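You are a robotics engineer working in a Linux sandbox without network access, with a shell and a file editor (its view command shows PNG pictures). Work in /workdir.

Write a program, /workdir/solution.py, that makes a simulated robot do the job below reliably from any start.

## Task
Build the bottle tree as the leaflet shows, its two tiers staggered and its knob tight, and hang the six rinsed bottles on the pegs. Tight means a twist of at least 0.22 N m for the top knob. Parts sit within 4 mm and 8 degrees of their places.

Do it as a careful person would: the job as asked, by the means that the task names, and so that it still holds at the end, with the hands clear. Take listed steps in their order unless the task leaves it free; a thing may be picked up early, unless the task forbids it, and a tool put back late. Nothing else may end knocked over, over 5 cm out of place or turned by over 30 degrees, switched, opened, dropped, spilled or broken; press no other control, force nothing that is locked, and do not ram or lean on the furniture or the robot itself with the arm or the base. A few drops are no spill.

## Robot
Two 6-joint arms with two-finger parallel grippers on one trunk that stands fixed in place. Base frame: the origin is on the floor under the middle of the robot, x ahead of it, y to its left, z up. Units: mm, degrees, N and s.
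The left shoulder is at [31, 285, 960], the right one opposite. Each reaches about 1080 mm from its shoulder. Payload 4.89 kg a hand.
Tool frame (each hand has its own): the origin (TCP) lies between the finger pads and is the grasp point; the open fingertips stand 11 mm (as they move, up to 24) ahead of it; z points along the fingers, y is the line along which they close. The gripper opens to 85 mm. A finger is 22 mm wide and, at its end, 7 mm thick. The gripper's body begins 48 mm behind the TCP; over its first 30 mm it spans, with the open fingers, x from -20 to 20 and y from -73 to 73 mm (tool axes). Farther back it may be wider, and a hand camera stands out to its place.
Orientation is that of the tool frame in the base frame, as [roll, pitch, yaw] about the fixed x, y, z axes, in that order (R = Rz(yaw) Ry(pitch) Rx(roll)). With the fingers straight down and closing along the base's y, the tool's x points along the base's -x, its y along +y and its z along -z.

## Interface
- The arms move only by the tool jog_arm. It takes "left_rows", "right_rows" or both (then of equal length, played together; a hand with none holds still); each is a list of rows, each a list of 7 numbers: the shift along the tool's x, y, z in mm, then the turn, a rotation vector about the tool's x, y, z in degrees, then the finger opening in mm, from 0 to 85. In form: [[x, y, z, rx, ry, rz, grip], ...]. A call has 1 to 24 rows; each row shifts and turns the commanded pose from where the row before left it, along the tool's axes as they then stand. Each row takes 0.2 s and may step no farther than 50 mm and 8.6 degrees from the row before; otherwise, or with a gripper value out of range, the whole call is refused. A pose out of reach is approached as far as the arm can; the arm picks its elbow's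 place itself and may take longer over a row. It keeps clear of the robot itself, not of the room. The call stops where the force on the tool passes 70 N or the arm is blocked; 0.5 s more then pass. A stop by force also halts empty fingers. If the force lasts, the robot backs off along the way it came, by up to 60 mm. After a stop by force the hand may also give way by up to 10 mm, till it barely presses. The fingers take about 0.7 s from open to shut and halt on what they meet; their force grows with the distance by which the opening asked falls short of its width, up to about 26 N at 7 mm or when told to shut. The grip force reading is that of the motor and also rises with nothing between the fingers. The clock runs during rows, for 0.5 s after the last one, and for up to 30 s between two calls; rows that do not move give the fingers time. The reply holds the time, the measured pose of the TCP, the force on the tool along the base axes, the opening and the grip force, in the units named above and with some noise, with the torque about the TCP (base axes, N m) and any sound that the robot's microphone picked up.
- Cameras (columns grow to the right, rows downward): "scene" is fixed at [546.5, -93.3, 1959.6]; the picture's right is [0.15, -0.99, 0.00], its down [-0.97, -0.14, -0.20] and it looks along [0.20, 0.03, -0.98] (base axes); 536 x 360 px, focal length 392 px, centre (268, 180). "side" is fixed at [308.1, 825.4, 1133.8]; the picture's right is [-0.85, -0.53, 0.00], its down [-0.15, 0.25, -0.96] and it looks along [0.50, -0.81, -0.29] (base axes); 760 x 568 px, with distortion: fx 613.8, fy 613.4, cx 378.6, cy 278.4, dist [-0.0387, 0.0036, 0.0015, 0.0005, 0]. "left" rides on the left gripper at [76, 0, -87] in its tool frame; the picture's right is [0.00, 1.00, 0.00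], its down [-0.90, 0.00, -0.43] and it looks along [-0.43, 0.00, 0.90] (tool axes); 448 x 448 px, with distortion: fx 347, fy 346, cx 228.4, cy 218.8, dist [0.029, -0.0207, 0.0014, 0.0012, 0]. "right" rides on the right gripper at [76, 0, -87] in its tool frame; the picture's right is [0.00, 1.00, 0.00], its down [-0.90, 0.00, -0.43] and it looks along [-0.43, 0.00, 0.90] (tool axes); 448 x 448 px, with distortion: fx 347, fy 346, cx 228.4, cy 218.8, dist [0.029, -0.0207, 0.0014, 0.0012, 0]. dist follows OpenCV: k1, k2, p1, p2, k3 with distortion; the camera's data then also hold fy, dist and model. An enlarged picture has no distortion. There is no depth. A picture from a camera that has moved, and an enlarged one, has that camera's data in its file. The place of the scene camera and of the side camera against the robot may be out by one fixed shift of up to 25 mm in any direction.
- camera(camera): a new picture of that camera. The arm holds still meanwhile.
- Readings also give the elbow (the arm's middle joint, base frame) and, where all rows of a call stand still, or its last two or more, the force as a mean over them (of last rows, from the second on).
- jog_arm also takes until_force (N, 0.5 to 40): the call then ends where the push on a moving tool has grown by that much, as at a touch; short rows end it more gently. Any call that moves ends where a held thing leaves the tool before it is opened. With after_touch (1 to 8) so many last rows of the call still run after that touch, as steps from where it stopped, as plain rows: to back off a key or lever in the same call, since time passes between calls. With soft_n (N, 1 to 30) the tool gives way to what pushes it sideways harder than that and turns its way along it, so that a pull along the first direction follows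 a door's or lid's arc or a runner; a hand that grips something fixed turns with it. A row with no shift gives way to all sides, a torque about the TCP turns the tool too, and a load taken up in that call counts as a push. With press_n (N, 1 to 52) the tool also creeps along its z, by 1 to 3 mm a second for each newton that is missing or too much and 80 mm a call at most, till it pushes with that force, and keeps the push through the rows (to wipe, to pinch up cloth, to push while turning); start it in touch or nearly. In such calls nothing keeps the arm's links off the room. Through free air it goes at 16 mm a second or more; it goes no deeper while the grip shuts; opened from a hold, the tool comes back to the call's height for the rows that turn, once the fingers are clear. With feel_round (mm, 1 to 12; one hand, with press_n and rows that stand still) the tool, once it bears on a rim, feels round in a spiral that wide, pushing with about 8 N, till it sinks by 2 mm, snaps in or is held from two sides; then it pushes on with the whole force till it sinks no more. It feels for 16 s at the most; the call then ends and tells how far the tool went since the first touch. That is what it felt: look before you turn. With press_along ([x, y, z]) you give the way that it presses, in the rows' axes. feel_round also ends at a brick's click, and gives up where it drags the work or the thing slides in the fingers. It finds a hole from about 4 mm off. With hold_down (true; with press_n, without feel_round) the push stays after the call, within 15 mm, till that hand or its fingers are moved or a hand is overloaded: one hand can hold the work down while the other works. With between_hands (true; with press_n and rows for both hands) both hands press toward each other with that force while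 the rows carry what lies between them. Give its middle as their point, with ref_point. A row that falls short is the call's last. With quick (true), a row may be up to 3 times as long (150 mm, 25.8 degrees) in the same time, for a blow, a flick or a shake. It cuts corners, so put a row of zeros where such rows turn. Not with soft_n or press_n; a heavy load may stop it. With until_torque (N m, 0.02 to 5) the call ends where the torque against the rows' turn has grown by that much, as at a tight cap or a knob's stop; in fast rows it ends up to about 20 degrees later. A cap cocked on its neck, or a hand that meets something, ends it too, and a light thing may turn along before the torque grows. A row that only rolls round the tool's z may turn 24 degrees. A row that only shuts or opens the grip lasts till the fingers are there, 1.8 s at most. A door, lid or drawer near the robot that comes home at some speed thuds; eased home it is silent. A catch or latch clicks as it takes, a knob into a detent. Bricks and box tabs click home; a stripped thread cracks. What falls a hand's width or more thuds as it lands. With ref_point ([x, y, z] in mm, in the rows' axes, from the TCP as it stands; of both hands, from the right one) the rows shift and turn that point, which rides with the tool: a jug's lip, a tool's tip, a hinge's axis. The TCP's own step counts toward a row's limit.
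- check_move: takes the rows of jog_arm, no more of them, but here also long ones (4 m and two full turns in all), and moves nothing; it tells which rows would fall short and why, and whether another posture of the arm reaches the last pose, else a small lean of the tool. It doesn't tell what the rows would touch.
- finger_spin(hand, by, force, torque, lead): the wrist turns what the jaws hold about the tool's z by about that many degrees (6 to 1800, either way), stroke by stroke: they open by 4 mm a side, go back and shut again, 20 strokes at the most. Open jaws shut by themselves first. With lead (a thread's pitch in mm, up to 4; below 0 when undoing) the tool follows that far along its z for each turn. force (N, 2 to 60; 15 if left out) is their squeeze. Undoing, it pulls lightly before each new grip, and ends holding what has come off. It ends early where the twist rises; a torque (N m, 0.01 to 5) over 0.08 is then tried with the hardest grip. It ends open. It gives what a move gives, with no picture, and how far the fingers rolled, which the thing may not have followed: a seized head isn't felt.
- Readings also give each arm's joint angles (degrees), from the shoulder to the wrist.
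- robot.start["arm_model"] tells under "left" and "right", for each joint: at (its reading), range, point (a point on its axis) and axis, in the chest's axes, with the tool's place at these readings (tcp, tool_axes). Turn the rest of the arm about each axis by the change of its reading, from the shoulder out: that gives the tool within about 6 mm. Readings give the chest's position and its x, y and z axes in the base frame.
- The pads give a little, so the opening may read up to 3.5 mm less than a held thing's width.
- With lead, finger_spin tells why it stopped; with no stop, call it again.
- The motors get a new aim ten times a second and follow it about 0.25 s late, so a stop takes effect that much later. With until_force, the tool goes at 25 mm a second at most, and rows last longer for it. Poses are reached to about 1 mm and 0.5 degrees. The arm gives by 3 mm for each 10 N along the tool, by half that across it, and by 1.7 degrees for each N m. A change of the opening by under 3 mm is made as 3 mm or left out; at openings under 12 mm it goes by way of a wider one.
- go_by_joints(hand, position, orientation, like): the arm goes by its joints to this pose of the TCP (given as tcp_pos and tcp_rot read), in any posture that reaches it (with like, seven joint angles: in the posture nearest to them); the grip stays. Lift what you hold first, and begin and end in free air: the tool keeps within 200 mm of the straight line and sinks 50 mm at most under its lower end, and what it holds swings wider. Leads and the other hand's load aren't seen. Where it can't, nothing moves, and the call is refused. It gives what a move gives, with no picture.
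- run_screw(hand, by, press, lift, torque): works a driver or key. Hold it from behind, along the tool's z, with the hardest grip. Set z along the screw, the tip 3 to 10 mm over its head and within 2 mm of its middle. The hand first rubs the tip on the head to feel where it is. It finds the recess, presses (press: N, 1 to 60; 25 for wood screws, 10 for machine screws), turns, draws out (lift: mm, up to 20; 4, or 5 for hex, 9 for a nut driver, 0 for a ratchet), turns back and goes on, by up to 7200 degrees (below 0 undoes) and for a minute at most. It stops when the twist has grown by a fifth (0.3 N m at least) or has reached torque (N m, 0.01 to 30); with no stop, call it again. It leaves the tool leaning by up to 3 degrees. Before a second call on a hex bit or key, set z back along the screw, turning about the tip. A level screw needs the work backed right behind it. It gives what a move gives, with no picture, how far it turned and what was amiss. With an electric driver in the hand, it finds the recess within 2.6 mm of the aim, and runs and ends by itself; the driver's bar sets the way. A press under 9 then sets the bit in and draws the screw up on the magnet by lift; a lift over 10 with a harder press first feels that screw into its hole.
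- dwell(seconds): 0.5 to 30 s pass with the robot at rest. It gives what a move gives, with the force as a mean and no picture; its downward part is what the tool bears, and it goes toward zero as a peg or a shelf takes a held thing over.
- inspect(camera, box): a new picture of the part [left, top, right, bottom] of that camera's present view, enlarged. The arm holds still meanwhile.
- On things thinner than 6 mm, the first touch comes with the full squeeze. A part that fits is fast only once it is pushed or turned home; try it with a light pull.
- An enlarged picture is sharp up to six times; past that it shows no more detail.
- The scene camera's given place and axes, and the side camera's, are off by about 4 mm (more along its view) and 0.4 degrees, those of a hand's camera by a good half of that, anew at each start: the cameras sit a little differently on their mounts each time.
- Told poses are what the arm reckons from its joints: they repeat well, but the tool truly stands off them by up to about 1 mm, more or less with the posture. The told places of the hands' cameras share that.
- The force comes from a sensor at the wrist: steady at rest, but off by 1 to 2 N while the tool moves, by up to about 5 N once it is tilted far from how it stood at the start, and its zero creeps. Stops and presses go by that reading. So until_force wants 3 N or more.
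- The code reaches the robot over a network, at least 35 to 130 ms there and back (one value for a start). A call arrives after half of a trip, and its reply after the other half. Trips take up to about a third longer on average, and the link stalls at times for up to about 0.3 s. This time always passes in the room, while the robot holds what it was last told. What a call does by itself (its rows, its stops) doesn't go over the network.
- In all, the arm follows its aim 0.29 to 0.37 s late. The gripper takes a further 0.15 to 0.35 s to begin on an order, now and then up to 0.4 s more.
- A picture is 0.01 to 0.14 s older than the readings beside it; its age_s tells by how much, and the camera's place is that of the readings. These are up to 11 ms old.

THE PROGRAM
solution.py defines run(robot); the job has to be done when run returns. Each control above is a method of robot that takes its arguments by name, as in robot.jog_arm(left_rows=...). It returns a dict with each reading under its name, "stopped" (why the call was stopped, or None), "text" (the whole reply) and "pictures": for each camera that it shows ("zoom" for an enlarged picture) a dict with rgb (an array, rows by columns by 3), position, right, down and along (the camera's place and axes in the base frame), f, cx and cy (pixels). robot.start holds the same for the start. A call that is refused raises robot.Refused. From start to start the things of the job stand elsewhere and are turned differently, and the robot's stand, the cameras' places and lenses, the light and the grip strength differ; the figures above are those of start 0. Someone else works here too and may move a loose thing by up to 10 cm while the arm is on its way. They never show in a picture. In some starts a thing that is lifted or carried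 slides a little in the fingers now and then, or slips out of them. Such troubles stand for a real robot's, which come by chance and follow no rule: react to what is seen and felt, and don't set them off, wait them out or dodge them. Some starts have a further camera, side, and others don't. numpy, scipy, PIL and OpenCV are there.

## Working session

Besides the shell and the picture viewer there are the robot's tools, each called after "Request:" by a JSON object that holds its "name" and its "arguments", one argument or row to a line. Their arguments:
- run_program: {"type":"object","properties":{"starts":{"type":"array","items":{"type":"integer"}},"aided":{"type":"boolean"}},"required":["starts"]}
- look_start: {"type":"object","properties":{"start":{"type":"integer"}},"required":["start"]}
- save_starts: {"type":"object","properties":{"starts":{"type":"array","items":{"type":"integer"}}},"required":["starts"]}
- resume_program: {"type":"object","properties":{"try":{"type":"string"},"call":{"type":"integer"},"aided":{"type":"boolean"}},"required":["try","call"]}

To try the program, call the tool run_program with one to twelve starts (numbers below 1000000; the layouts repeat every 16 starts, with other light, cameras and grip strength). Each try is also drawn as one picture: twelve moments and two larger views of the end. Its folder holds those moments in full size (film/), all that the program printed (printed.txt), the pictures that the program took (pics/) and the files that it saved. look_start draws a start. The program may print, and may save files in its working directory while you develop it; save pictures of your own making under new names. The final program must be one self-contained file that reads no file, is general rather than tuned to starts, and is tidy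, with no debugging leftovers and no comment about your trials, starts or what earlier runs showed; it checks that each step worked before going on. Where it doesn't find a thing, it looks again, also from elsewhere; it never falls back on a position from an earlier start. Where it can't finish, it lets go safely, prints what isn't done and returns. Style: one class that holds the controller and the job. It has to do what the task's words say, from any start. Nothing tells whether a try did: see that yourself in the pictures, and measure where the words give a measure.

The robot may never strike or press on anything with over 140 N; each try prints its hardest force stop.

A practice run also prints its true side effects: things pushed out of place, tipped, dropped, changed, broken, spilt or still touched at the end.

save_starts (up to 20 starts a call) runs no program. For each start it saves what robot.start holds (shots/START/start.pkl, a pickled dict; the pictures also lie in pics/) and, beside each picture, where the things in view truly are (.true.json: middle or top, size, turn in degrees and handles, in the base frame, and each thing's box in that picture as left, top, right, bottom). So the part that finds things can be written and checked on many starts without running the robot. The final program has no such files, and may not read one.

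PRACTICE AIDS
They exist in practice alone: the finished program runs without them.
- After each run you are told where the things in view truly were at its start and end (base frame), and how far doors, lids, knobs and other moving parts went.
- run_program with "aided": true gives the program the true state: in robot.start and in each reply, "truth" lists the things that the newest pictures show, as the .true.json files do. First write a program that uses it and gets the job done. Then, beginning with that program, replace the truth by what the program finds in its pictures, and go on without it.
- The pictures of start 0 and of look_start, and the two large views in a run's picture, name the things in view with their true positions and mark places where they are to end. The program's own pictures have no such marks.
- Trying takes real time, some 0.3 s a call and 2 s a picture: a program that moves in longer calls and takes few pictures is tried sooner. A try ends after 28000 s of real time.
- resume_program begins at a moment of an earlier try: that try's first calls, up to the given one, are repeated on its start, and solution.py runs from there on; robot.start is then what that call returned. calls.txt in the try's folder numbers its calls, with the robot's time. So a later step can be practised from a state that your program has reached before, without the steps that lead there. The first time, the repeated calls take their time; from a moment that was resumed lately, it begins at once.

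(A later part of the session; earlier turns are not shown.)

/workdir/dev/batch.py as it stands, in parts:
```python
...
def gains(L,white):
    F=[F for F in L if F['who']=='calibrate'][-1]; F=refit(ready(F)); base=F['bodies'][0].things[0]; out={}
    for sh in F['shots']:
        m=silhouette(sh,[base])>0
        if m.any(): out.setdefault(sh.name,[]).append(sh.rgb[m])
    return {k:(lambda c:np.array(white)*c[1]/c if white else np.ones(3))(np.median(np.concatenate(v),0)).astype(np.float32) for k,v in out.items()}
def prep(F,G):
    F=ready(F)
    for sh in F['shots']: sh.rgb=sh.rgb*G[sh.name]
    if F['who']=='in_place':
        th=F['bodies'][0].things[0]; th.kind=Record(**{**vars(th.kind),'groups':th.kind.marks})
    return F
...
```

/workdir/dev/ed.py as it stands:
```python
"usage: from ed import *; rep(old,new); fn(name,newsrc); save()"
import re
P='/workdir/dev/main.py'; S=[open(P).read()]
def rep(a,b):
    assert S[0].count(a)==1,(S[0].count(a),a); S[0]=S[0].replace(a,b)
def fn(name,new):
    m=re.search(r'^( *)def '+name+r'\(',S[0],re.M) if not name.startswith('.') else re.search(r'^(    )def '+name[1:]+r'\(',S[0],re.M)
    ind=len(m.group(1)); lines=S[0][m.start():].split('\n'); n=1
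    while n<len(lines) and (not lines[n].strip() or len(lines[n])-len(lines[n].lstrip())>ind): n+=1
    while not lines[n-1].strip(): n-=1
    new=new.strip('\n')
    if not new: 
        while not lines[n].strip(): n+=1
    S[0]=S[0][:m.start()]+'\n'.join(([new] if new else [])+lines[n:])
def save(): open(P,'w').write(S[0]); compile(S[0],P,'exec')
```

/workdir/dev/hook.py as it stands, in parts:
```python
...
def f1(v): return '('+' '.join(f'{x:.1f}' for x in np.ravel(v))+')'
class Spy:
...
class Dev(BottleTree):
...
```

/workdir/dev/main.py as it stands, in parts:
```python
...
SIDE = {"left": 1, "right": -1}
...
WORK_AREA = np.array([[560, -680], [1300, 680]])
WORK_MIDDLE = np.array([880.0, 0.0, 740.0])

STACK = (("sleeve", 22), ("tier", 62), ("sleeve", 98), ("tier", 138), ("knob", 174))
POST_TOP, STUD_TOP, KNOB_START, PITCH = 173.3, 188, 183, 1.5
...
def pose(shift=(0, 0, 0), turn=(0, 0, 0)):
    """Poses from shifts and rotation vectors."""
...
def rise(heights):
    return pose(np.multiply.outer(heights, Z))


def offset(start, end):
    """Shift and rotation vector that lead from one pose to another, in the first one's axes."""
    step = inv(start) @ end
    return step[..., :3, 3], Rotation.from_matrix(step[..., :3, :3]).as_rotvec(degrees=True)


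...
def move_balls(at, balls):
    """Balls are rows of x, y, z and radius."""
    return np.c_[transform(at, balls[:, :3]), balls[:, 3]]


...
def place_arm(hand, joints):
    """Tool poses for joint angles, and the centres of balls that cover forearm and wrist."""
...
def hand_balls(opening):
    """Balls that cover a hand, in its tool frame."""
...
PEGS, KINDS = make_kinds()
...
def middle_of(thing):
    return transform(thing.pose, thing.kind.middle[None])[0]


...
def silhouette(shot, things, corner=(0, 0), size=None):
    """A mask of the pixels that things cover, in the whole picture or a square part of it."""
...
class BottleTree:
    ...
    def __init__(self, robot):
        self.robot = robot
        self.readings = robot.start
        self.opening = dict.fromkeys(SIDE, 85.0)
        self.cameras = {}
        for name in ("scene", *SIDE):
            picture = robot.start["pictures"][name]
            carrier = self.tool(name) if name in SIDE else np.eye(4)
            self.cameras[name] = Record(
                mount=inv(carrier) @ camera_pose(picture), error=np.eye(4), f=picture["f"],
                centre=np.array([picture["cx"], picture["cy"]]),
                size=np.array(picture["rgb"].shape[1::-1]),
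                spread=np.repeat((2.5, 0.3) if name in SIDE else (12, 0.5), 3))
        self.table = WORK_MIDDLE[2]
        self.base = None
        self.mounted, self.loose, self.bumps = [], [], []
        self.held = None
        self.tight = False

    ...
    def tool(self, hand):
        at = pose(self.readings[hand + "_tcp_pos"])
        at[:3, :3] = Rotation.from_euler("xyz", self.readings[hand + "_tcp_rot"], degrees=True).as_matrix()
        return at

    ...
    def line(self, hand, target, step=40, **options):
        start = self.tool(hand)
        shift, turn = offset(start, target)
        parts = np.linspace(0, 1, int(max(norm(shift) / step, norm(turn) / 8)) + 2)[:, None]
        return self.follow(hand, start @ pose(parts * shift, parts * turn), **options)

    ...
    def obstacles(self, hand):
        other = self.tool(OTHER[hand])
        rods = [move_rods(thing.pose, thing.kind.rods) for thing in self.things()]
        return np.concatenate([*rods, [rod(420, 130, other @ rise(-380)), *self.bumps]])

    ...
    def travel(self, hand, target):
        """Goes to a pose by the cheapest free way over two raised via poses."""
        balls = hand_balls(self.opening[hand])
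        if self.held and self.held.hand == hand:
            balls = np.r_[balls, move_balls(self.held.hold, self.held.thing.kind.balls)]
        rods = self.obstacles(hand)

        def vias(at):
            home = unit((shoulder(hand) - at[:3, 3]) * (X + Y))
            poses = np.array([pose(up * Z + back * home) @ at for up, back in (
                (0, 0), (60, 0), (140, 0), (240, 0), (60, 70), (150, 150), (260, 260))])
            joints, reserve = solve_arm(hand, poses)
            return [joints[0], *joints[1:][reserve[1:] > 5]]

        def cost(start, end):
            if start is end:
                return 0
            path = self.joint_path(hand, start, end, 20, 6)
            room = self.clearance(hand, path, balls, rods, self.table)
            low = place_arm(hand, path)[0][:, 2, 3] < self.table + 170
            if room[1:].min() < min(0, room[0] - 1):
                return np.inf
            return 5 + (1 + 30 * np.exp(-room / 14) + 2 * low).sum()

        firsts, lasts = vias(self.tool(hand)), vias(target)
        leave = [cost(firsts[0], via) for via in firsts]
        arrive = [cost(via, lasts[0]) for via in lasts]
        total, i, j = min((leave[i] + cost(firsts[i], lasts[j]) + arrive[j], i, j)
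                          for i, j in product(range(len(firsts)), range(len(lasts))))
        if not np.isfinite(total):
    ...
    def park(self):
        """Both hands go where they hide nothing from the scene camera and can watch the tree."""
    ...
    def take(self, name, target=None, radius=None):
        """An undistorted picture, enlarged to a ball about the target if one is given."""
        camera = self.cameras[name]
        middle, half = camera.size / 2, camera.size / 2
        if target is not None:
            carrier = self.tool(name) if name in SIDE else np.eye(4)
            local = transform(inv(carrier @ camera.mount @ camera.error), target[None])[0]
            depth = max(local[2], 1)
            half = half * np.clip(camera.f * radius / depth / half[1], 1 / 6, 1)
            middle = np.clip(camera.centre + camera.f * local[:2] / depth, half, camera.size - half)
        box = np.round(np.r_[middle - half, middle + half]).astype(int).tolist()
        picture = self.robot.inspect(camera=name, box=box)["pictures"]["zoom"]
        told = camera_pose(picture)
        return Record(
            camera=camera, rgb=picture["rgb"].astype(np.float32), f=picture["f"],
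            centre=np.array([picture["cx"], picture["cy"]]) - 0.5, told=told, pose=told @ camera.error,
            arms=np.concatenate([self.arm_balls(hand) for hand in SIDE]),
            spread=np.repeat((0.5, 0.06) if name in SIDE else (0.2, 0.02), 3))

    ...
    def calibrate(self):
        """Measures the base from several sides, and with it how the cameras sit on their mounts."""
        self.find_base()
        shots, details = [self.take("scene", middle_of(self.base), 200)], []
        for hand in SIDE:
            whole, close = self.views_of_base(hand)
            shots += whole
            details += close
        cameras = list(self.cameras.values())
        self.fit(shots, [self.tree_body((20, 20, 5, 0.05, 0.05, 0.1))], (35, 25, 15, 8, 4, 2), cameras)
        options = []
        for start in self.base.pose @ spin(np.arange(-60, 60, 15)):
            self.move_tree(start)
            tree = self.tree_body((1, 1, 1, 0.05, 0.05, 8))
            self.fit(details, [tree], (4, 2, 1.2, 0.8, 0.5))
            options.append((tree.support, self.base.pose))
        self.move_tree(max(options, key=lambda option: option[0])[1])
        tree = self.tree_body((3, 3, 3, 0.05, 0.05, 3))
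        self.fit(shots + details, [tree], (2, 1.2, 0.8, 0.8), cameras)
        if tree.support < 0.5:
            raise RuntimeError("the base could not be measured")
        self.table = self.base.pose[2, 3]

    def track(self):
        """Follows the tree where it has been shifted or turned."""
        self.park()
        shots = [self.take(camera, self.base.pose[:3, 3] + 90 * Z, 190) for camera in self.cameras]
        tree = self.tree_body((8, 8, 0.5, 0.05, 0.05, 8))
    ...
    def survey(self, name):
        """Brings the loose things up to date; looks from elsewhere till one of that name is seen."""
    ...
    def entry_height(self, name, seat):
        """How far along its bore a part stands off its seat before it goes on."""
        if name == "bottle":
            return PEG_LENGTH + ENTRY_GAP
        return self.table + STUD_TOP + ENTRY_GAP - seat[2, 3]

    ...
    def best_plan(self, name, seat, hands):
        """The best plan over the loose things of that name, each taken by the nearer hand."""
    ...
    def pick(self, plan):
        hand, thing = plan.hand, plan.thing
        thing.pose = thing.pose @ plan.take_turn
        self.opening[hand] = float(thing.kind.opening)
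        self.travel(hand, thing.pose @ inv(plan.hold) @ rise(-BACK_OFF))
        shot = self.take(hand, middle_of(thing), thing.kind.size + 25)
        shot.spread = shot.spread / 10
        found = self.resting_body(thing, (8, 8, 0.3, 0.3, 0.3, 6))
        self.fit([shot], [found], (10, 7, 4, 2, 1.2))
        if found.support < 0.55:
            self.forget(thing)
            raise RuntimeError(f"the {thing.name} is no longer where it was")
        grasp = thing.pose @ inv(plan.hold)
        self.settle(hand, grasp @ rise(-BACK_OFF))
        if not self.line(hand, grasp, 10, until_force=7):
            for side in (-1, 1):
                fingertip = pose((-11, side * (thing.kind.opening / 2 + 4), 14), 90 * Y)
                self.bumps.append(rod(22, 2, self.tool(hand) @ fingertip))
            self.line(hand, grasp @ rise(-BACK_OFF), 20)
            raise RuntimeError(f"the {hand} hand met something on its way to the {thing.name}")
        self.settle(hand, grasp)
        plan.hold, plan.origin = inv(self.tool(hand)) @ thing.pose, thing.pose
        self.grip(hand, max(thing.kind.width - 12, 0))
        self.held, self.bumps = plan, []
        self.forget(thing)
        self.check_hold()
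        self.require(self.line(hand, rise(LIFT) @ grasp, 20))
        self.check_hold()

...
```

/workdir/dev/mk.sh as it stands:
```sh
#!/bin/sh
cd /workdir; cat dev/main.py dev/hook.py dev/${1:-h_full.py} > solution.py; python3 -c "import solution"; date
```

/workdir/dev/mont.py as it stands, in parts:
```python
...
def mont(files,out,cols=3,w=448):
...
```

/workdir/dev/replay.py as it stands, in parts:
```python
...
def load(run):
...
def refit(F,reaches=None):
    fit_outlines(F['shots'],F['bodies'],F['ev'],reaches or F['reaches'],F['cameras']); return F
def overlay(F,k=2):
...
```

```bash
cd /workdir/dev; export OMP_NUM_THREADS=1 OPENBLAS_NUM_THREADS=1; for w in 1.06,0.89 1.08,0.89 1.06,0.84 1.06,0.94; do echo $w; python3 batch.py '01[23]_*' pick,measure_hold,in_place,confirm bottle $w; done
python3 - <<'E'
from batch import *
ims=[]
for r,n in (('012_start33',117),('013_start39',96),('013_start44',96),('012_start36',107),('013_start46',91)):
    L=load(r); G=gains(L,(1.06,1,.89)); F=refit(prep(L[n-1],G)); print(F['bodies'][0].support); ims+=overlay(F)
mont.mont(ims,'/tmp/a.png',4,480)
E
```

```text
1.06,0.89
('confirm', 'bottle') 111 sup 10/50% [0.89 0.95] low 0.83@41:14 0.85@37:13 0.86@43:18 0.87@37:15 0.87@42:14 0.87@32:12 0.88@32:10 err50 [1.4 0.6 0.4] err90 [3.  1.9 0.8]
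('in_place', 'bottle') 47 sup 10/50% [0.41 0.83] low 0.00@42:190 0.00@42:205 0.00@42:220 0.00@42:235 0.00@42:250 0.68@44:98 0.71@39:98 err50 [1.  0.7 0.9] err90 [93.  70.  56.7]
('measure_hold', 'bottle') 99 sup 10/50% [0.74 0.84] low 0.61@46:91 0.67@46:92 0.69@36:85 0.72@40:97 0.72@36:77 0.72@36:76 0.73@34:76 err50 [0.8 0.6 1.2] err90 [1.9 1.4 2.1]
('pick', 'bottle') 92 sup 10/50% [0.75 0.9 ] low 0.64@33:117 0.65@39:96 0.67@44:96 0.67@36:107 0.70@37:104 0.70@39:112 0.71@44:111 err50 [0.8 0.8 0.3] err90 [1.9 1.5 0.8]
1.08,0.89
('confirm', 'bottle') 111 sup 10/50% [0.92 0.95] low 0.80@32:12 0.83@42:14 0.83@32:10 0.85@42:13 0.87@41:14 0.89@42:17 0.90@41:15 err50 [1.3 0.6 0.4] err90 [3.  1.9 0.8]
('in_place', 'bottle') 47 sup 10/50% [0.39 0.86] low 0.00@42:190 0.00@42:205 0.00@42:220 0.00@42:235 0.00@42:250 0.66@44:98 0.68@39:98 err50 [0.9 0.7 0.8] err90 [93.  69.8 56.7]
('measure_hold', 'bottle') 99 sup 10/50% [0.76 0.85] low 0.60@46:91 0.67@46:92 0.72@39:82 0.73@38:103 0.74@43:90 0.74@36:85 0.74@36:76 err50 [0.8 0.5 1.1] err90 [1.9 1.5 2.1]
('pick', 'bottle') 92 sup 10/50% [0.71 0.86] low 0.65@39:96 0.66@44:96 0.66@33:117 0.67@36:107 0.68@39:112 0.69@44:111 0.70@36:91 err50 [0.8 0.8 0.3] err90 [2.  1.4 0.8]
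1.06,0.84
('confirm', 'bottle') 111 sup 10/50% [0.89 0.95] low 0.81@37:15 0.82@43:18 0.82@41:14 0.84@37:13 0.87@41:15 0.87@41:13 0.87@42:226 err50 [1.3 0.7 0.3] err90 [3.  1.9 0.8]
('in_place', 'bottle') 47 sup 10/50% [0.41 0.81] low 0.00@42:190 0.00@42:205 0.00@42:220 0.00@42:235 0.00@42:250 0.68@44:98 0.70@46:115 err50 [0.9 0.6 0.9] err90 [93.  70.  56.9]
('measure_hold', 'bottle') 99 sup 10/50% [0.72 0.82] low 0.61@46:91 0.67@46:92 0.69@36:85 0.70@36:76 0.71@36:77 0.71@40:97 0.71@34:76 err50 [0.9 0.7 1.1] err90 [1.9 1.4 2.2]
('pick', 'bottle') 92 sup 10/50% [0.77 0.9 ] low 0.66@33:117 0.66@39:96 0.67@44:96 0.68@36:107 0.70@39:112 0.70@44:111 0.71@37:104 err50 [0.8 0.8 0.2] err90 [1.8 1.4 0.9]
1.06,0.94
('confirm', 'bottle') 111 sup 10/50% [0.91 0.95] low 0.83@32:10 0.84@41:14 0.86@32:12 0.88@42:13 0.88@42:14 0.88@43:18 0.88@41:15 err50 [1.3 0.6 0.4] err90 [3.  1.9 0.8]
('in_place', 'bottle') 47 sup 10/50% [0.4  0.86] low 0.00@42:190 0.00@42:205 0.00@42:220 0.00@42:235 0.00@42:250 0.67@44:98 0.69@40:98 err50 [1.  0.7 0.9] err90 [93.  69.8 56.7]
('measure_hold', 'bottle') 99 sup 10/50% [0.75 0.84] low 0.61@46:91 0.67@46:92 0.72@38:103 0.73@36:85 0.73@39:82 0.74@36:76 0.74@40:97 err50 [0.8 0.6 1.1] err90 [1.9 1.5 2.2]
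('pick', 'bottle') 92 sup 10/50% [0.72 0.88] low 0.64@33:117 0.65@39:96 0.65@44:111 0.66@44:96 0.67@36:107 0.69@37:104 0.70@39:112 err50 [0.8 0.8 0.3] err90 [1.9 1.4 0.8]
0.6390977443609023
0.6532258064516129
0.672
0.6742424242424242
0.6134185303514377
```

View /tmp/a.png

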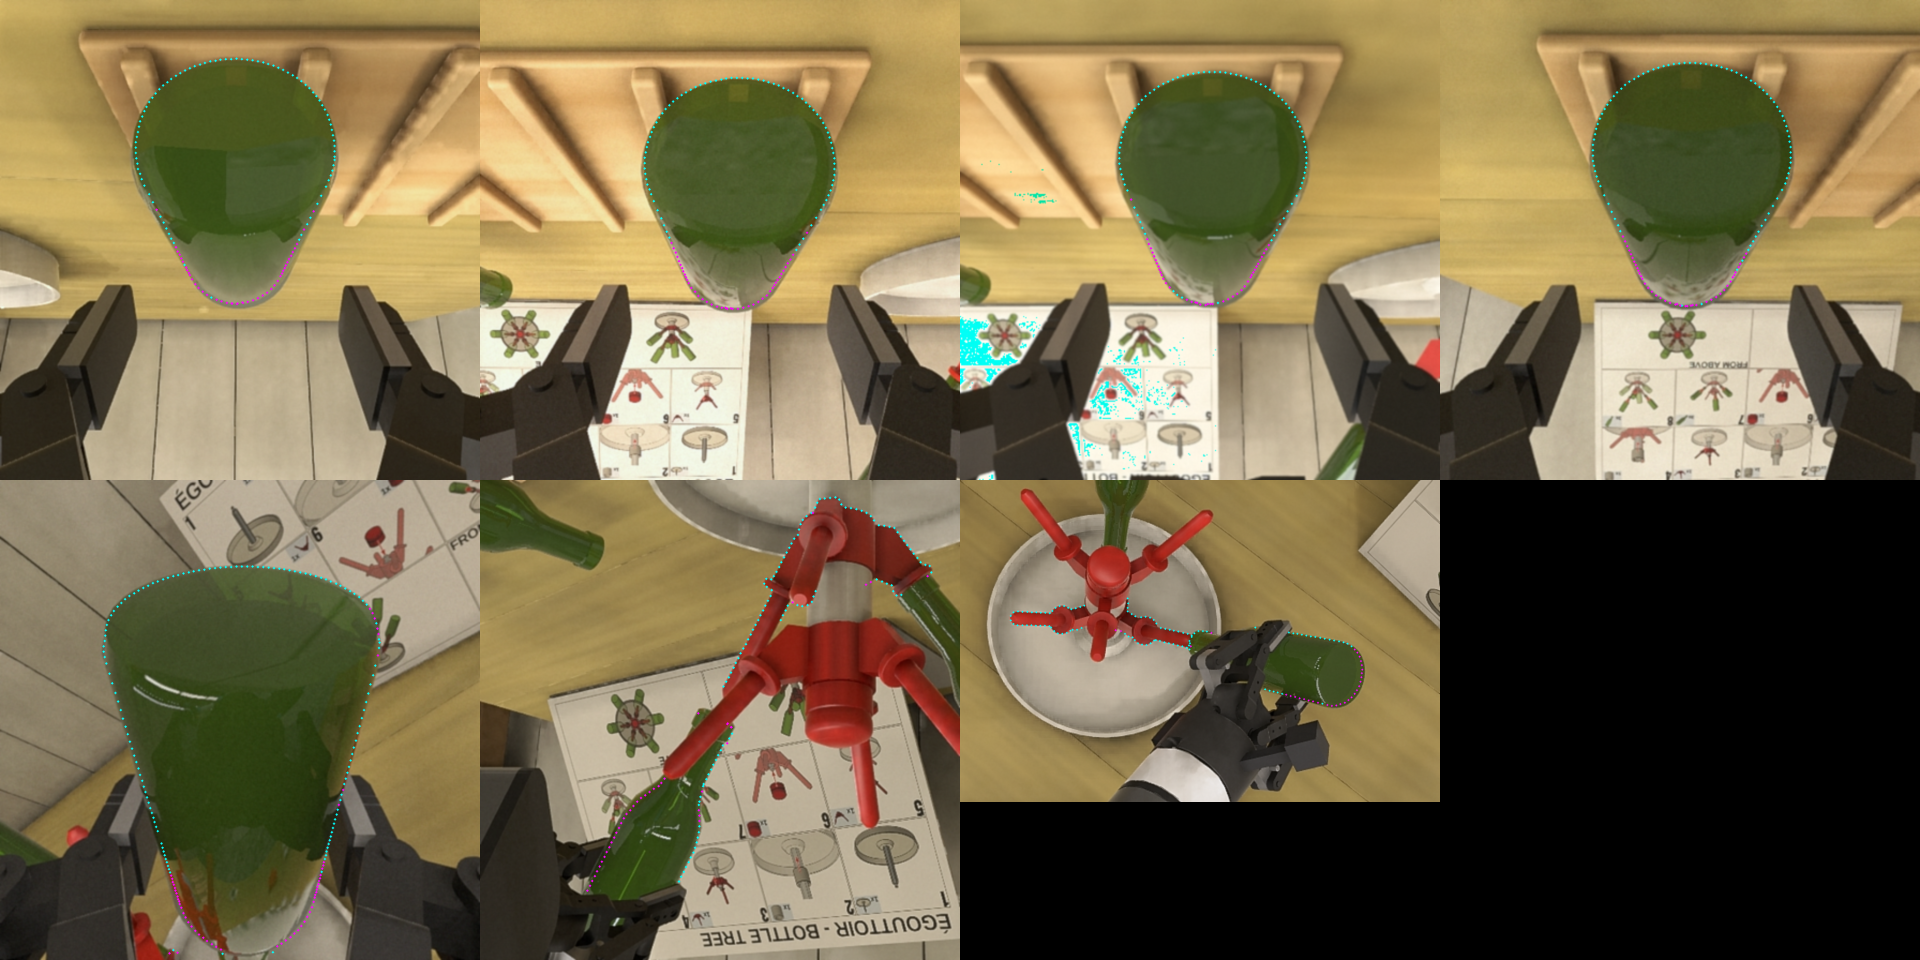

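```bash
cd /workdir/dev; export OMP_NUM_THREADS=1 OPENBLAS_NUM_THREADS=1; python3 batch.py '01[23]_*' pick,measure_hold,in_place,confirm,track sleeve,tier,knob,base; echo;  python3 batch.py '01[23]_*' pick,measure_hold,in_place,confirm,track sleeve,tier,knob,base 1.06,0.89
```

```text
('confirm', 'knob') 17 sup 10/50% [0.87 0.92] low 0.82@44:19 0.87@38:16 0.87@46:19 0.88@41:19 0.88@37:16 0.89@43:19 0.90@36:16 err50 [0.4 0.7 1.3] err90 [1.3 2.  1.8]
('confirm', 'sleeve') 288 sup 10/50% [0.1  0.26] low 0.00@32:18 0.00@39:35 0.00@39:61 0.00@39:89 0.00@39:118 0.00@42:36 0.00@42:37 err50 [ 82.4 228.4   0.8] err90 [415.4 539.8  21.4]
('confirm', 'tier') 37 sup 10/50% [0.97 0.99] low 0.84@45:91 0.94@42:11 0.96@47:12 0.97@36:8 0.97@36:9 0.97@32:8 0.98@45:11 err50 [1.  0.7 0.8] err90 [2.5 1.9 1.3]
('in_place', 'knob') 16 sup 10/50% [0.93 0.97] low 0.92@43:74 0.93@46:73 0.93@47:74 0.93@40:72 0.93@47:72 0.94@40:74 0.94@42:179 err50 [0.5 0.4 1.1] err90 [0.9 1.4 2.4]
('in_place', 'sleeve') 22 sup 10/50% [0.07 0.86] low 0.07@41:155 0.07@41:111 0.07@42:47 0.08@41:69 0.09@41:199 0.10@41:24 0.72@46:25 err50 [1.  1.1 0.8] err90 [151.9  24.   22.1]
('in_place', 'tier') 16 sup 10/50% [0.95 0.98] low 0.94@46:63 0.95@43:62 0.95@43:38 0.97@39:38 0.97@45:113 0.97@40:62 0.98@45:54 err50 [0.8 0.6 0.4] err90 [1.5 1.2 1.2]
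('measure_hold', 'knob') 15 sup 10/50% [0.82 0.87] low 0.74@46:72 0.81@37:78 0.84@43:71 0.85@35:81 0.85@34:66 0.86@33:76 0.86@47:71 err50 [0.6 0.5 1.3] err90 [1.2 0.9 1.9]
('measure_hold', 'sleeve') 53 sup 10/50% [0.79 0.85] low 0.69@46:23 0.75@40:50 0.76@45:31 0.77@42:157 0.78@43:23 0.79@32:48 0.80@38:20 err50 [1.1 0.6 0.6] err90 [1.7 1.  1.4]
('measure_hold', 'tier') 31 sup 10/50% [0.95 0.97] low 0.86@46:62 0.93@47:61 0.94@34:56 0.95@36:33 0.95@35:47 0.95@43:37 0.95@44:37 err50 [0.6 0.6 0.7] err90 [1.4 1.3 1.7]
('pick', 'knob') 15 sup 10/50% [0.93 0.97] low 0.86@38:76 0.92@45:121 0.95@33:75 0.95@39:70 0.96@40:70 0.96@43:70 0.97@47:70 err50 [0.7 0.4 1.5] err90 [1.7 1.3 2.2]
('pick', 'sleeve') 40 sup 10/50% [0.7  0.98] low 0.00@42:45 0.07@33:44 0.14@41:67 0.32@37:19 0.74@42:96 0.75@39:70 0.82@33:19 err50 [1.4 1.  0.6] err90 [3.7 3.6 1.4]
('pick', 'tier') 32 sup 10/50% [0.86 0.93] low 0.02@35:33 0.12@38:32 0.80@46:61 0.86@34:32 0.87@33:32 0.88@34:55 0.90@32:58 err50 [0.6 0.9 0.6] err90 [1.7 2.1 1.5]
('track', 'base') 19 sup 10/50% [0.89 0.91] low 0.78@46:74 0.89@42:180 0.89@42:249 0.90@42:46 0.90@42:234 0.90@42:189 0.90@44:73 err50 [0.7 0.7 1.2] err90 [1.3 0.9 1.6]

('confirm', 'knob') 17 sup 10/50% [0.87 0.92] low 0.82@44:19 0.87@38:16 0.87@46:19 0.88@41:19 0.89@43:19 0.90@36:16 0.90@37:16 err50 [0.4 0.7 1.3] err90 [1.3 2.  1.8]
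('confirm', 'sleeve') 288 sup 10/50% [0.1  0.26] low 0.00@32:18 0.00@39:35 0.00@39:61 0.00@39:89 0.00@39:118 0.00@42:36 0.00@42:37 err50 [ 82.4 228.4   0.8] err90 [415.4 539.8  21.4]
('confirm', 'tier') 37 sup 10/50% [0.97 0.99] low 0.84@45:91 0.93@42:11 0.96@47:12 0.97@36:9 0.97@32:8 0.98@36:8 0.98@43:11 err50 [1.  0.7 0.8] err90 [2.5 1.9 1.3]
('in_place', 'knob') 16 sup 10/50% [0.93 0.97] low 0.92@43:74 0.93@46:73 0.93@47:74 0.93@47:72 0.94@40:74 0.95@40:72 0.96@42:179 err50 [0.5 0.4 1.1] err90 [0.9 1.4 2.4]
('in_place', 'sleeve') 22 sup 10/50% [0.08 0.86] low 0.07@41:155 0.07@41:111 0.08@41:69 0.09@41:199 0.10@41:24 0.25@42:47 0.72@46:25 err50 [1.  1.2 0.8] err90 [151.9  24.   22.2]
('in_place', 'tier') 16 sup 10/50% [0.95 0.98] low 0.94@46:63 0.95@43:62 0.96@43:38 0.97@39:38 0.97@45:113 0.97@40:62 0.98@45:54 err50 [0.8 0.6 0.4] err90 [1.5 1.2 1.2]
('measure_hold', 'knob') 15 sup 10/50% [0.84 0.88] low 0.70@46:72 0.83@35:81 0.84@32:69 0.86@47:71 0.87@33:76 0.87@45:122 0.88@36:66 err50 [0.6 0.5 1.3] err90 [1.2 0.9 1.9]
('measure_hold', 'sleeve') 53 sup 10/50% [0.79 0.85] low 0.70@46:23 0.75@40:50 0.76@45:31 0.77@42:157 0.78@43:23 0.79@32:48 0.80@39:127 err50 [1.1 0.6 0.6] err90 [1.7 1.  1.4]
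('measure_hold', 'tier') 31 sup 10/50% [0.95 0.96] low 0.86@46:62 0.93@47:61 0.94@34:56 0.95@36:33 0.95@43:37 0.95@39:37 0.95@35:47 err50 [0.6 0.6 0.7] err90 [1.4 1.3 1.7]
('pick', 'knob') 15 sup 10/50% [0.93 0.97] low 0.86@38:76 0.92@45:121 0.95@33:75 0.95@39:70 0.96@40:70 0.96@43:70 0.97@47:70 err50 [0.7 0.4 1.5] err90 [1.7 1.3 2.2]
('pick', 'sleeve') 40 sup 10/50% [0.7  0.98] low 0.00@42:45 0.06@33:44 0.16@41:67 0.32@37:19 0.74@42:96 0.75@39:70 0.82@33:19 err50 [1.4 1.  0.6] err90 [3.6 3.6 1.4]
('pick', 'tier') 32 sup 10/50% [0.86 0.93] low 0.02@35:33 0.12@38:32 0.80@46:61 0.86@34:55 0.86@34:32 0.87@33:32 0.90@32:58 err50 [0.6 0.9 0.6] err90 [1.7 2.1 1.5]
('track', 'base') 19 sup 10/50% [0.89 0.91] low 0.78@46:74 0.89@42:180 0.90@42:249 0.90@42:234 0.90@42:189 0.90@44:73 0.90@42:46 err50 [0.7 0.7 1.2] err90 [1.3 0.9 1.6]
```

```bash
cd /workdir; for d in runs/01[23]_*; do echo "$d: $(grep -v 'is on\.\|hangs\.\|is tight\|is built\|^real' $d/printed.txt | sort | uniq -c | tr '\n' ';')"; done; grep -n "SOUND" runs/01[23]_*/moves.txt | cut -c1-260
```

```text
runs/012_start32: 
runs/012_start33:       1 sleeve: the sleeve is no longer where it was;
runs/012_start34:       1 bottle: stopped in row 4 (left hand): the held thing left the tool; the commanded pose is now the measured one;
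runs/012_start35:       1 bottle: stopped in row 4 (right hand): the held thing left the tool; the commanded pose is now the measured one;      1 tier: the tier is no longer where it was;
runs/012_start36: 
runs/012_start37:       1 bottle: stopped in row 4 (right hand): the held thing left the tool; the commanded pose is now the measured one;      1 sleeve: the sleeve is no longer where it was;
runs/012_start38:       1 tier: the tier is no longer where it was;
runs/012_start39:       1 Not done: 5 parts are not on the post, the knob is not tight, 6 bottles do not hang.;      1 Stopped: a sleeve could not be put in its place.;      1 sleeve: not seen in its place;      4 sleeve: the sleeve does not go on;
runs/013_start39: 
runs/013_start40: 
runs/013_start41:       1 Not done: 5 parts are not on the post, the knob is not tight, 6 bottles do not hang.;      1 Stopped: a sleeve could not be put in its place.;      3 sleeve: no hand can bring a sleeve to its place;      1 sleeve: stopped in row 7 (right hand): the held thing left the tool; the commanded pose is now the measured one;      1 sleeve: the sleeve is no longer where it was;
runs/013_start42:       1 Stopped: a bottle could not be put in its place.;      5 bottle: the bottle is no longer where it was;      1 sleeve: the sleeve is no longer where it was;
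runs/013_start43: 
runs/013_start44: 
runs/013_start45: 
runs/013_start46: 
runs/013_start47: 
runs/013_start41/moves.txt:45:stopped in row 7 (right hand): the held thing left the tool; the commanded pose is now the measured one SOUND heard: thud
runs/013_start41/moves.txt:47:55 70.6 r line<let_go<mount 4 (739.8 -107.7 1064.3) F (-1.4 -1.1 -1.0) M [0.12, -0.26, 0.07] g 64.5  heard: thud, thud, thud SOUND heard: thud, thud, thud
```

```bash
cd /workdir/dev; cp main.py main_v3.py; python3 - <<'E'
from ed import *
rep('''WORK_MIDDLE = np.array([880.0, 0.0, 740.0])
''','''WORK_MIDDLE = np.array([880.0, 0.0, 740.0])
DISH_COLOUR = np.array([1.06, 1.0, 0.89])
''')
rep('''                size=np.array(picture["rgb"].shape[1::-1]),
''','''                size=np.array(picture["rgb"].shape[1::-1]), gain=np.ones(3),
''')
rep('''camera=camera, rgb=picture["rgb"].astype(np.float32), f=picture["f"],''','''camera=camera, rgb=(picture["rgb"] * camera.gain).astype(np.float32), f=picture["f"],''')
rep('''        """Measures the base from several sides, and with it how the cameras sit on their mounts."""''','''        """Measures the base from several sides, and with it each camera's mount and colour cast."""''')
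rep('''        self.table = self.base.pose[2, 3]
''','''        self.table = self.base.pose[2, 3]
        for camera in cameras:
            colour = np.median(np.concatenate([shot.rgb[silhouette(shot, [self.base]) > 0]
                                               for shot in shots if shot.camera is camera]), axis=0)
            camera.gain = camera.gain * DISH_COLOUR * colour[1] / colour
''')
rep("        if found.support < 0.55:\n","        if found.support < 0.5:\n")
save()
E
cd ..; sed -n 30,50p runs/013_start41/moves.txt | cut -c1-170; for r in 013_start44 013_start40; do grep "line<pick\|travel<put" runs/$r/moves.txt | cut -c1-70 | head -40; done
```

```text
  fit16 confirm bottle seen 131 sup 0.94 at (731.2 -259.3 772.9) moved (0.8 0.4 0.0 -0.0 -0.0 -2.5) err (2.2 -0.3 -0.1)
  fit17 confirm bottle seen 132 sup 0.95 at (742.7 -435.4 772.9) moved (0.7 -0.4 0.0 -0.0 -0.0 -2.0) err (2.7 -0.4 -0.1)
  fit18 confirm bottle seen 130 sup 0.94 at (736.9 -347.2 772.9) moved (-0.6 -0.1 0.0 0.0 -0.0 -2.2) err (1.9 -0.2 -0.1)
  fit19 confirm knob seen 50 sup 0.88 at (661.7 -55.9 740.8) moved (-1.8 1.7 -0.0 -0.0 -0.0 -0.1) err (-0.3 0.1 1.3)
  fit20 confirm sleeve seen 53 sup 0.96 at (665.8 -166.1 740.8) moved (-0.2 -1.1 -0.0 -0.0 -0.0 0.3) err (-0.2 -0.1 0.8)
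  fit21 confirm sleeve seen 52 sup 1.00 at (666.1 74.0 740.8) moved (-0.2 0.7 -0.0 -0.0 -0.0 -0.2) err (0.1 0.0 0.8)
45 53.6 r travel<pick<mount 10 (510.9 -45.2 954.4) F (-1.3 -1.1 0.0) M [0.12, -0.17, 0.05] g 64.5  
46 55.5 r travel<pick<mount 6 (625.5 52.4 804.8) F (-1.2 -1.1 0.2) M [0.09, -0.15, 0.06] g 64.0  
  fit22 pick sleeve seen 128 sup 1.00 at (667.7 75.2 740.7) moved (1.7 1.2 -0.2 -0.1 0.2 -0.0) err (1.7 1.2 0.7)
48 56.5 r line<settle<pick 1 (628.7 52.0 803.6) F (-1.7 -1.3 -0.2) M [0.1, -0.2, 0.04] g 64.0  
49 57.4 r line<settle<pick 1 (627.9 52.7 804.6) F (-1.1 -1.2 -0.2) M [0.11, -0.19, 0.05] g 64.5  
50 60.7 r line<pick<mount 7 (667.5 74.8 765.6) F (-1.6 -1.2 -0.6) M [0.12, -0.24, 0.02] g 64.0  
51 62.2 r grip<pick<mount 1 (667.9 75.4 765.6) F (-1.8 -1.6 -0.2) M [0.16, -0.22, 0.06] g 39.7  
52 63.8 r line<pick<mount 4 (667.7 75.0 835.5) F (-1.5 -1.4 -0.8) M [0.15, -0.24, 0.06] g 39.7  
53 66.0 r travel<put<mount 7 (784.0 -95.0 1026.3) F (-1.4 -0.9 -0.6) M [0.1, -0.23, 0.04] g 27.9  heard: thud
stopped in row 7 (right hand): the held thing left the tool; the commanded pose is now the measured one SOUND heard: thud
54 67.5 r grip<let_go<mount 1 (784.3 -94.9 1026.3) F (-1.5 -1.1 -0.9) M [0.12, -0.27, 0.07] g 64.0  
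55 70.6 r line<let_go<mount 4 (739.8 -107.7 1064.3) F (-1.4 -1.1 -1.0) M [0.12, -0.26, 0.07] g 64.5  heard: thud, thud, thud SOUND heard: thud, thud, thud
56 73.7 r travel<park<track 11 (479.1 -326.6 1115.2) F (-0.9 -0.6 -0.6) M [0.11, -0.18, 0.0] g 64.0  
  fit23 track base seen 680 sup 0.93 at (848.8 -66.2 740.8) moved (-0.2 0.1 -0.1 -0.0 -0.0 -0.2) err (-0.2 -0.2 0.8) yaw -0.0
  fit24 in_place sleeve seen 52 sup 0.10 at (848.7 -66.2 762.1) moved (-0.1 0.0 -0.7 0.6 0.6 -0.0) err (182.7 99.8 22.1)
48 70.0 l line<pick<mount 7 (670.2 -66.7 765.5) F (0.5 0.2 -2.2) M [-0
50 73.2 l line<pick<mount 4 (669.7 -65.5 835.7) F (0.4 0.0 -2.6) M [-0
51 75.5 l travel<put<mount 7 (818.6 82.5 1025.6) F (0.7 -0.4 -3.0) M [
52 76.8 l travel<put<mount 3 (879.8 53.5 965.6) F (0.2 -0.4 -3.3) M [-
73 107.5 r line<pick<mount 6 (896.0 -206.2 809.7) F (1.9 3.2 -3.0) M [
75 110.6 r line<pick<mount 4 (895.8 -205.3 880.0) F (1.7 3.4 -4.5) M [
76 113.2 r travel<put<mount 8 (809.3 25.7 1071.1) F (1.5 2.5 -4.2) M [
77 114.4 r travel<put<mount 2 (808.8 26.7 1010.3) F (2.0 2.8 -3.6) M [
100 146.5 r line<pick<mount 7 (667.4 180.8 764.7) F (1.8 3.7 -3.4) M [
104 151.8 r line<pick<mount 4 (666.4 180.8 835.2) F (1.8 3.3 -3.7) M [
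105 154.9 r travel<put<mount 7 (819.1 20.9 1027.7) F (1.9 4.3 -3.8) M 
106 157.2 r travel<put<mount 3 (881.0 54.7 965.6) F (2.4 4.3 -3.8) M [
128 188.2 l line<pick<mount 7 (932.4 385.0 809.8) F (0.5 0.2 -1.5) M [
130 191.6 l line<pick<mount 4 (932.2 385.1 880.1) F (0.6 -0.2 -3.0) M 
131 194.5 l travel<put<mount 10 (821.3 104.4 1150.4) F (0.7 1.1 -2.6) 
132 196.2 l travel<put<mount 4 (820.4 103.4 1011.1) F (1.0 0.6 -2.1) M
152 222.4 l line<pick<mount 6 (648.3 33.4 766.8) F (0.6 -0.7 -2.0) M [
154 225.4 l line<pick<mount 4 (648.0 33.6 836.5) F (0.5 -0.4 -3.0) M [
155 227.4 l travel<put<mount 6 (648.5 33.4 1076.5) F (0.3 -0.2 -2.9) M
156 229.4 l travel<put<mount 6 (880.9 54.6 966.7) F (-0.3 -0.6 -2.3) M
316 527.4 r line<pick<mount 6 (693.3 -285.9 777.8) F (-0.4 0.3 0.3) M 
319 531.5 r line<pick<mount 4 (692.3 -286.8 847.7) F (-0.1 0.0 -2.1) M
320 533.2 r travel<put<mount 4 (691.7 -287.0 987.3) F (-0.1 0.5 -2.3) 
321 538.8 r travel<put<mount 24 (1025.5 -82.4 1072.6) F (2.7 5.1 -6.4)
322 540.0 r travel<put<mount 2 (1023.4 -66.4 1076.2) F (3.1 5.5 -7.1) 
323 541.2 r travel<put<mount 2 (1023.5 -67.4 1014.5) F (3.0 6.0 -6.6) 
342 567.5 l line<pick<mount 7 (735.2 284.2 777.8) F (0.1 -0.4 -0.1) M 
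345 571.7 l line<pick<mount 4 (735.6 284.8 847.3) F (0.1 -0.3 -2.7) M 
346 576.6 l travel<put<mount 20 (905.3 231.4 1246.5) F (0.0 -0.7 -5.6)
347 578.6 l travel<put<mount 6 (907.2 232.5 1006.5) F (-0.1 -0.3 -5.0)
368 607.4 r line<pick<mount 6 (705.2 -198.3 776.3) F (1.9 4.0 -3.6) M 
370 610.5 r line<pick<mount 4 (705.1 -199.3 846.9) F (2.6 3.8 -6.4) M 
371 612.3 r travel<put<mount 4 (704.7 -198.6 987.1) F (1.9 3.9 -5.8) M
372 615.1 r travel<put<mount 9 (659.1 -44.3 1060.3) F (-0.2 -0.4 -1.0)
373 616.5 r travel<put<mount 3 (718.5 -8.0 1001.0) F (-0.4 -0.2 -1.3) 
393 644.2 l line<pick<mount 7 (756.9 370.7 777.6) F (0.1 -0.2 0.4) M [
396 648.1 l line<pick<mount 4 (757.0 371.2 848.5) F (0.1 -0.1 -2.8) M 
397 650.1 l travel<put<mount 6 (756.2 371.4 1087.5) F (0.6 -0.4 -2.6) 
398 655.5 l travel<put<mount 23 (1039.3 117.0 1135.7) F (0.0 -0.5 -4.3
399 656.7 l travel<put<mount 2 (1040.6 116.7 1073.9) F (0.1 -1.0 -4.2)
47 60.7 r line<pick<mount 7 (690.5 77.0 764.9) F (1.4 0.0 1.9) M [-0.0
49 63.6 r line<pick<mount 4 (690.3 77.2 835.2) F (2.2 0.2 0.3) M [0.05
50 65.8 r travel<put<mount 7 (814.2 -68.3 1025.5) F (1.2 0.3 0.2) M [0
51 67.1 r travel<put<mount 3 (878.1 -37.8 965.8) F (1.3 -0.1 1.6) M [0
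71 95.2 r line<pick<mount 6 (938.8 -347.6 809.5) F (-0.6 0.1 1.5) M [0
73 98.4 r line<pick<mount 4 (938.9 -347.4 879.8) F (1.2 -0.5 -0.2) M [
74 101.0 r travel<put<mount 9 (802.3 -47.5 1070.4) F (0.8 -0.4 0.0) M 
75 102.0 r travel<put<mount 2 (801.3 -47.4 1009.5) F (0.5 -0.6 0.5) M 
95 127.0 r line<pick<mount 7 (667.1 -221.6 765.3) F (0.9 0.5 2.5) M [0
98 130.8 r line<pick<mount 4 (666.3 -220.9 836.0) F (0.4 -0.3 1.6) M [
99 133.0 r travel<put<mount 7 (813.9 -68.1 1025.8) F (1.7 -0.2 2.1) M 
100 134.3 r travel<put<mount 3 (878.3 -38.9 965.6) F (0.6 -0.3 1.2) M 
119 159.6 l line<pick<mount 6 (1035.6 322.0 809.8) F (0.5 1.0 0.2) M [
122 163.4 l line<pick<mount 4 (1037.3 322.4 880.3) F (1.1 0.8 -1.4) M 
123 166.4 l travel<put<mount 11 (831.4 24.4 1148.7) F (0.8 0.7 -1.2) M
124 167.9 l travel<put<mount 4 (832.4 24.2 1009.8) F (1.3 0.8 0.1) M [
143 191.9 l line<pick<mount 7 (692.7 -28.4 766.9) F (1.8 0.2 -1.2) M [
145 194.9 l line<pick<mount 4 (692.6 -28.6 837.0) F (1.3 0.6 -1.7) M [
146 196.9 l travel<put<mount 6 (692.4 -28.1 1077.4) F (1.4 0.0 -1.2) M
147 198.8 l travel<put<mount 6 (879.0 -37.1 966.9) F (1.2 0.0 -0.8) M 
313 485.1 r line<pick<mount 7 (721.2 -394.2 776.8) F (-0.2 0.2 1.5) M 
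315 488.1 r line<pick<mount 4 (721.0 -394.1 846.7) F (-0.2 -0.4 -1.7) 
316 492.7 r travel<put<mount 19 (977.8 -186.0 1069.1) F (-0.9 -0.8 -0.
317 493.8 r travel<put<mount 2 (979.1 -187.3 1009.6) F (-0.2 -0.8 0.6)
337 517.8 l line<pick<mount 7 (710.9 376.8 777.6) F (0.2 -0.4 -0.1) M 
339 520.6 l line<pick<mount 4 (711.1 377.9 847.0) F (0.8 -0.5 -1.6) M 
340 526.1 l travel<put<mount 23 (951.8 125.6 1148.2) F (1.6 0.9 -3.7) 
341 527.6 l travel<put<mount 4 (954.8 126.4 1007.1) F (2.3 0.7 -4.0) M
360 551.8 l line<pick<mount 6 (739.0 292.8 777.0) F (0.3 0.8 -0.5) M [
363 555.6 l line<pick<mount 4 (739.8 294.2 847.2) F (0.7 0.4 -3.4) M [
364 559.8 l travel<put<mount 17 (582.0 42.1 1148.6) F (2.2 0.0 -5.0) M
365 561.7 l travel<put<mount 6 (702.6 -46.2 998.2) F (1.8 -0.6 -4.1) M
383 585.8 r line<pick<mount 7 (738.4 -306.0 777.6) F (-0.1 -0.1 0.7) M
385 588.8 r line<pick<mount 4 (737.7 -305.9 846.7) F (0.4 -0.5 -1.5) M
386 591.5 r travel<put<mount 10 (481.2 -348.9 1107.2) F (0.1 0.2 -1.5)
387 596.9 r travel<put<mount 24 (1031.8 -101.1 1095.4) F (1.4 -0.2 0.2
388 598.6 r travel<put<mount 5 (1048.2 -29.5 1070.5) F (2.6 0.2 0.8) M
408 624.2 r line<pick<mount 6 (729.2 -482.5 777.4) F (-0.5 0.6 1.9) M 
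410 627.1 r line<pick<mount 4 (730.3 -481.1 847.9) F (-0.2 -0.1 -0.9) 
411 632.5 r travel<put<mount 23 (729.6 -217.5 1131.3) F (4.0 0.7 1.9) 
```

```bash
cd /workdir/dev; python3 - <<'E'
from ed import *
rep('''        balls = hand_balls(self.opening[hand])
        if self.held and self.held.hand == hand:
            balls = np.r_[balls, move_balls(self.held.hold, self.held.thing.kind.balls)]
        rods = self.obstacles(hand)
''','''        balls, rods = hand_balls(self.opening[hand]), self.obstacles(hand)
        carrying = self.held and self.held.hand == hand
        if carrying:
            balls = np.r_[balls, move_balls(self.held.hold, self.held.thing.kind.balls)]
        front = min(self.tool(hand)[0, 3], target[0, 3]) - 10
''')
rep('''(0, 0), (60, 0), (140, 0), (240, 0), (60, 70), (150, 150), (260, 260))])''','''(0, 0), (30, 0), (60, 0), (100, 0), (150, 0), (240, 0), (60, 70), (150, 150), (260, 260))])''')
rep('''            low = place_arm(hand, path)[0][:, 2, 3] < self.table + 170
            if room[1:].min() < min(0, room[0] - 1):
                return np.inf
            return 5 + (1 + 30 * np.exp(-room / 14) + 2 * low).sum()
''','''            if room[1:].min() < min(0, room[0] - 1):
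                return np.inf
            x, _, height = (place_arm(hand, path)[0][:, :3, 3] - self.table * Z).T
            toll = 1 + 30 * np.exp(-room / 14) + 2 * (height < 170)
            if carrying:
                # A load is carried over the table, and no higher than it needs to be.
                toll += 10 * (x < front) + np.maximum(height - 200, 0) / 25
            return 5 + toll.sum()
''')
save()
E
cat > h_drop.py <<'E'
import random
class Drop(Dev):
    cut=None
    def follow(s,hand,path,**o):
        if s.cut is not None and s.held:
            n=len(path)-1
            if s.cut<n:
                rows=np.c_[(*offset(path[:-1],path[1:]),np.where(np.arange(n)<s.cut,s.opening[hand],s.opening[hand]+30))][:s.cut+3][-24:].tolist()
                s.opening[hand]+=30; s.cut=None
                s.readings=s.robot.jog_arm(**{hand+'_rows':rows}); print('dropped at',f1(s.tool(hand)[:3,3])); raise RuntimeError('dropped')
            s.cut-=n
        return Dev.follow(s,hand,path,**o)
def run(robot):
    s=Drop(Spy(robot)); s.calibrate(); s.survey('sleeve'); rnd=random.Random(int(s.base.pose[0,3]*100))
    tier=s.base.pose@rise(62)
    todo=list(s.loose); out=[]
    for name in('tier','sleeve','knob','bottle','sleeve','tier','bottle'):
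        seat={'tier':tier,'sleeve':s.base.pose@rise(22),'knob':s.base.pose@rise(183),'bottle':tier@PEGS[rnd.randrange(3)]}[name]
        try:
            plan=s.best_plan(name,seat,tuple(SIDE)); s.pick(plan); seat=seat@plan.put_turn
            s.cut=rnd.randrange(0,8); s.travel(plan.hand,seat@rise(s.entry_height(name,seat))@inv(plan.hold)); s.cut=0; s.line(plan.hand,s.tool(plan.hand))
        except RuntimeError as e: print(name,e)
        s.cut=None; s.held=None
        try:
            s.line(plan.hand,rise(60)@s.tool(plan.hand)); s.park()
        except RuntimeError as e: print('park',e)
        s.robot.dwell(seconds=3)
        sh=s.take('scene'); T=s.robot.truth
        print([(t['name'][-6:],t['centre'],t['size']) for t in T if name in t['name'].replace('tree base','').replace('bottle cradle','') and not any(norm(np.subtract(t['centre'],middle_of(o)))<45 for o in s.loose)])
        for o in s.loose: pass
    shots=[s.take(c) for c in s.cameras]
    for t in s.robot.truths[shots[0].call]:
        if 'cradle' in t['name'] or 'base' in t['name']: continue
        for c in s.cameras:
            sh=s.take(c,np.array(t['centre'],float),{'w':135,'i':115}.get('w' if 'wine' in t['name'] else 'i' if 'tier' in t['name'] else '',55)); sh.about=t; shots.append(sh)
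    pickle.dump(dict(shots=shots,truth=s.robot.truths[shots[0].call],base=s.base.pose,table=s.table),open('drop.pkl','wb'))
E
./mk.sh h_drop.py; python3 -c "
import json;print(json.load(open('/workdir/shots/0/pics/000_scene.true.json'))) " 2>/dev/null | cut -c1-900 || ls /workdir/shots/0/pics
```

```text
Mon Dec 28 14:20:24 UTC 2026
{'time_s': 0.0, 'things': [{'name': 'bottle tree base', 'centre': [888.0, -59.0, 834.0], 'size': [250.0, 250.0, 188.0], 'yaw': -86.0, 'tilt': 0, 'foot_top_z': [740.0, 928.0], 'box': [236, 112, 314, 188]}, {'name': 'spacer sleeve', 'centre': [680.0, 115.0, 760.0], 'size': [40.0, 40.0, 40.0], 'yaw': -6.0, 'tilt': 0, 'foot_top_z': [740.0, 780.0], 'box': [203, 199, 217, 214]}, {'name': 'peg tier', 'centre': [1047.0, 222.0, 789.0], 'size': [155.0, 176.0, 98.0], 'yaw': -99.0, 'tilt': 0, 'foot_top_z': [740.0, 838.0], 'box': [161, 52, 217, 103]}, {'name': 'small wine bottle', 'centre': [787.0, 395.0, 773.0], 'size': [54.0, 54.0, 190.0], 'yaw': -89.0, 'tilt': 90, 'foot_top_z': [744.0, 802.0], 'box': [116, 130, 138, 171]}, {'name': 'small wine bottle', 'centre': [789.0, 307.0, 773.0], 'size': [54.0, 54.0, 190.0], 'yaw': -89.0, 'tilt': 90, 'foot_top_z': [744.0, 802.0], 'box': [145, 134, 165, 178]},
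```

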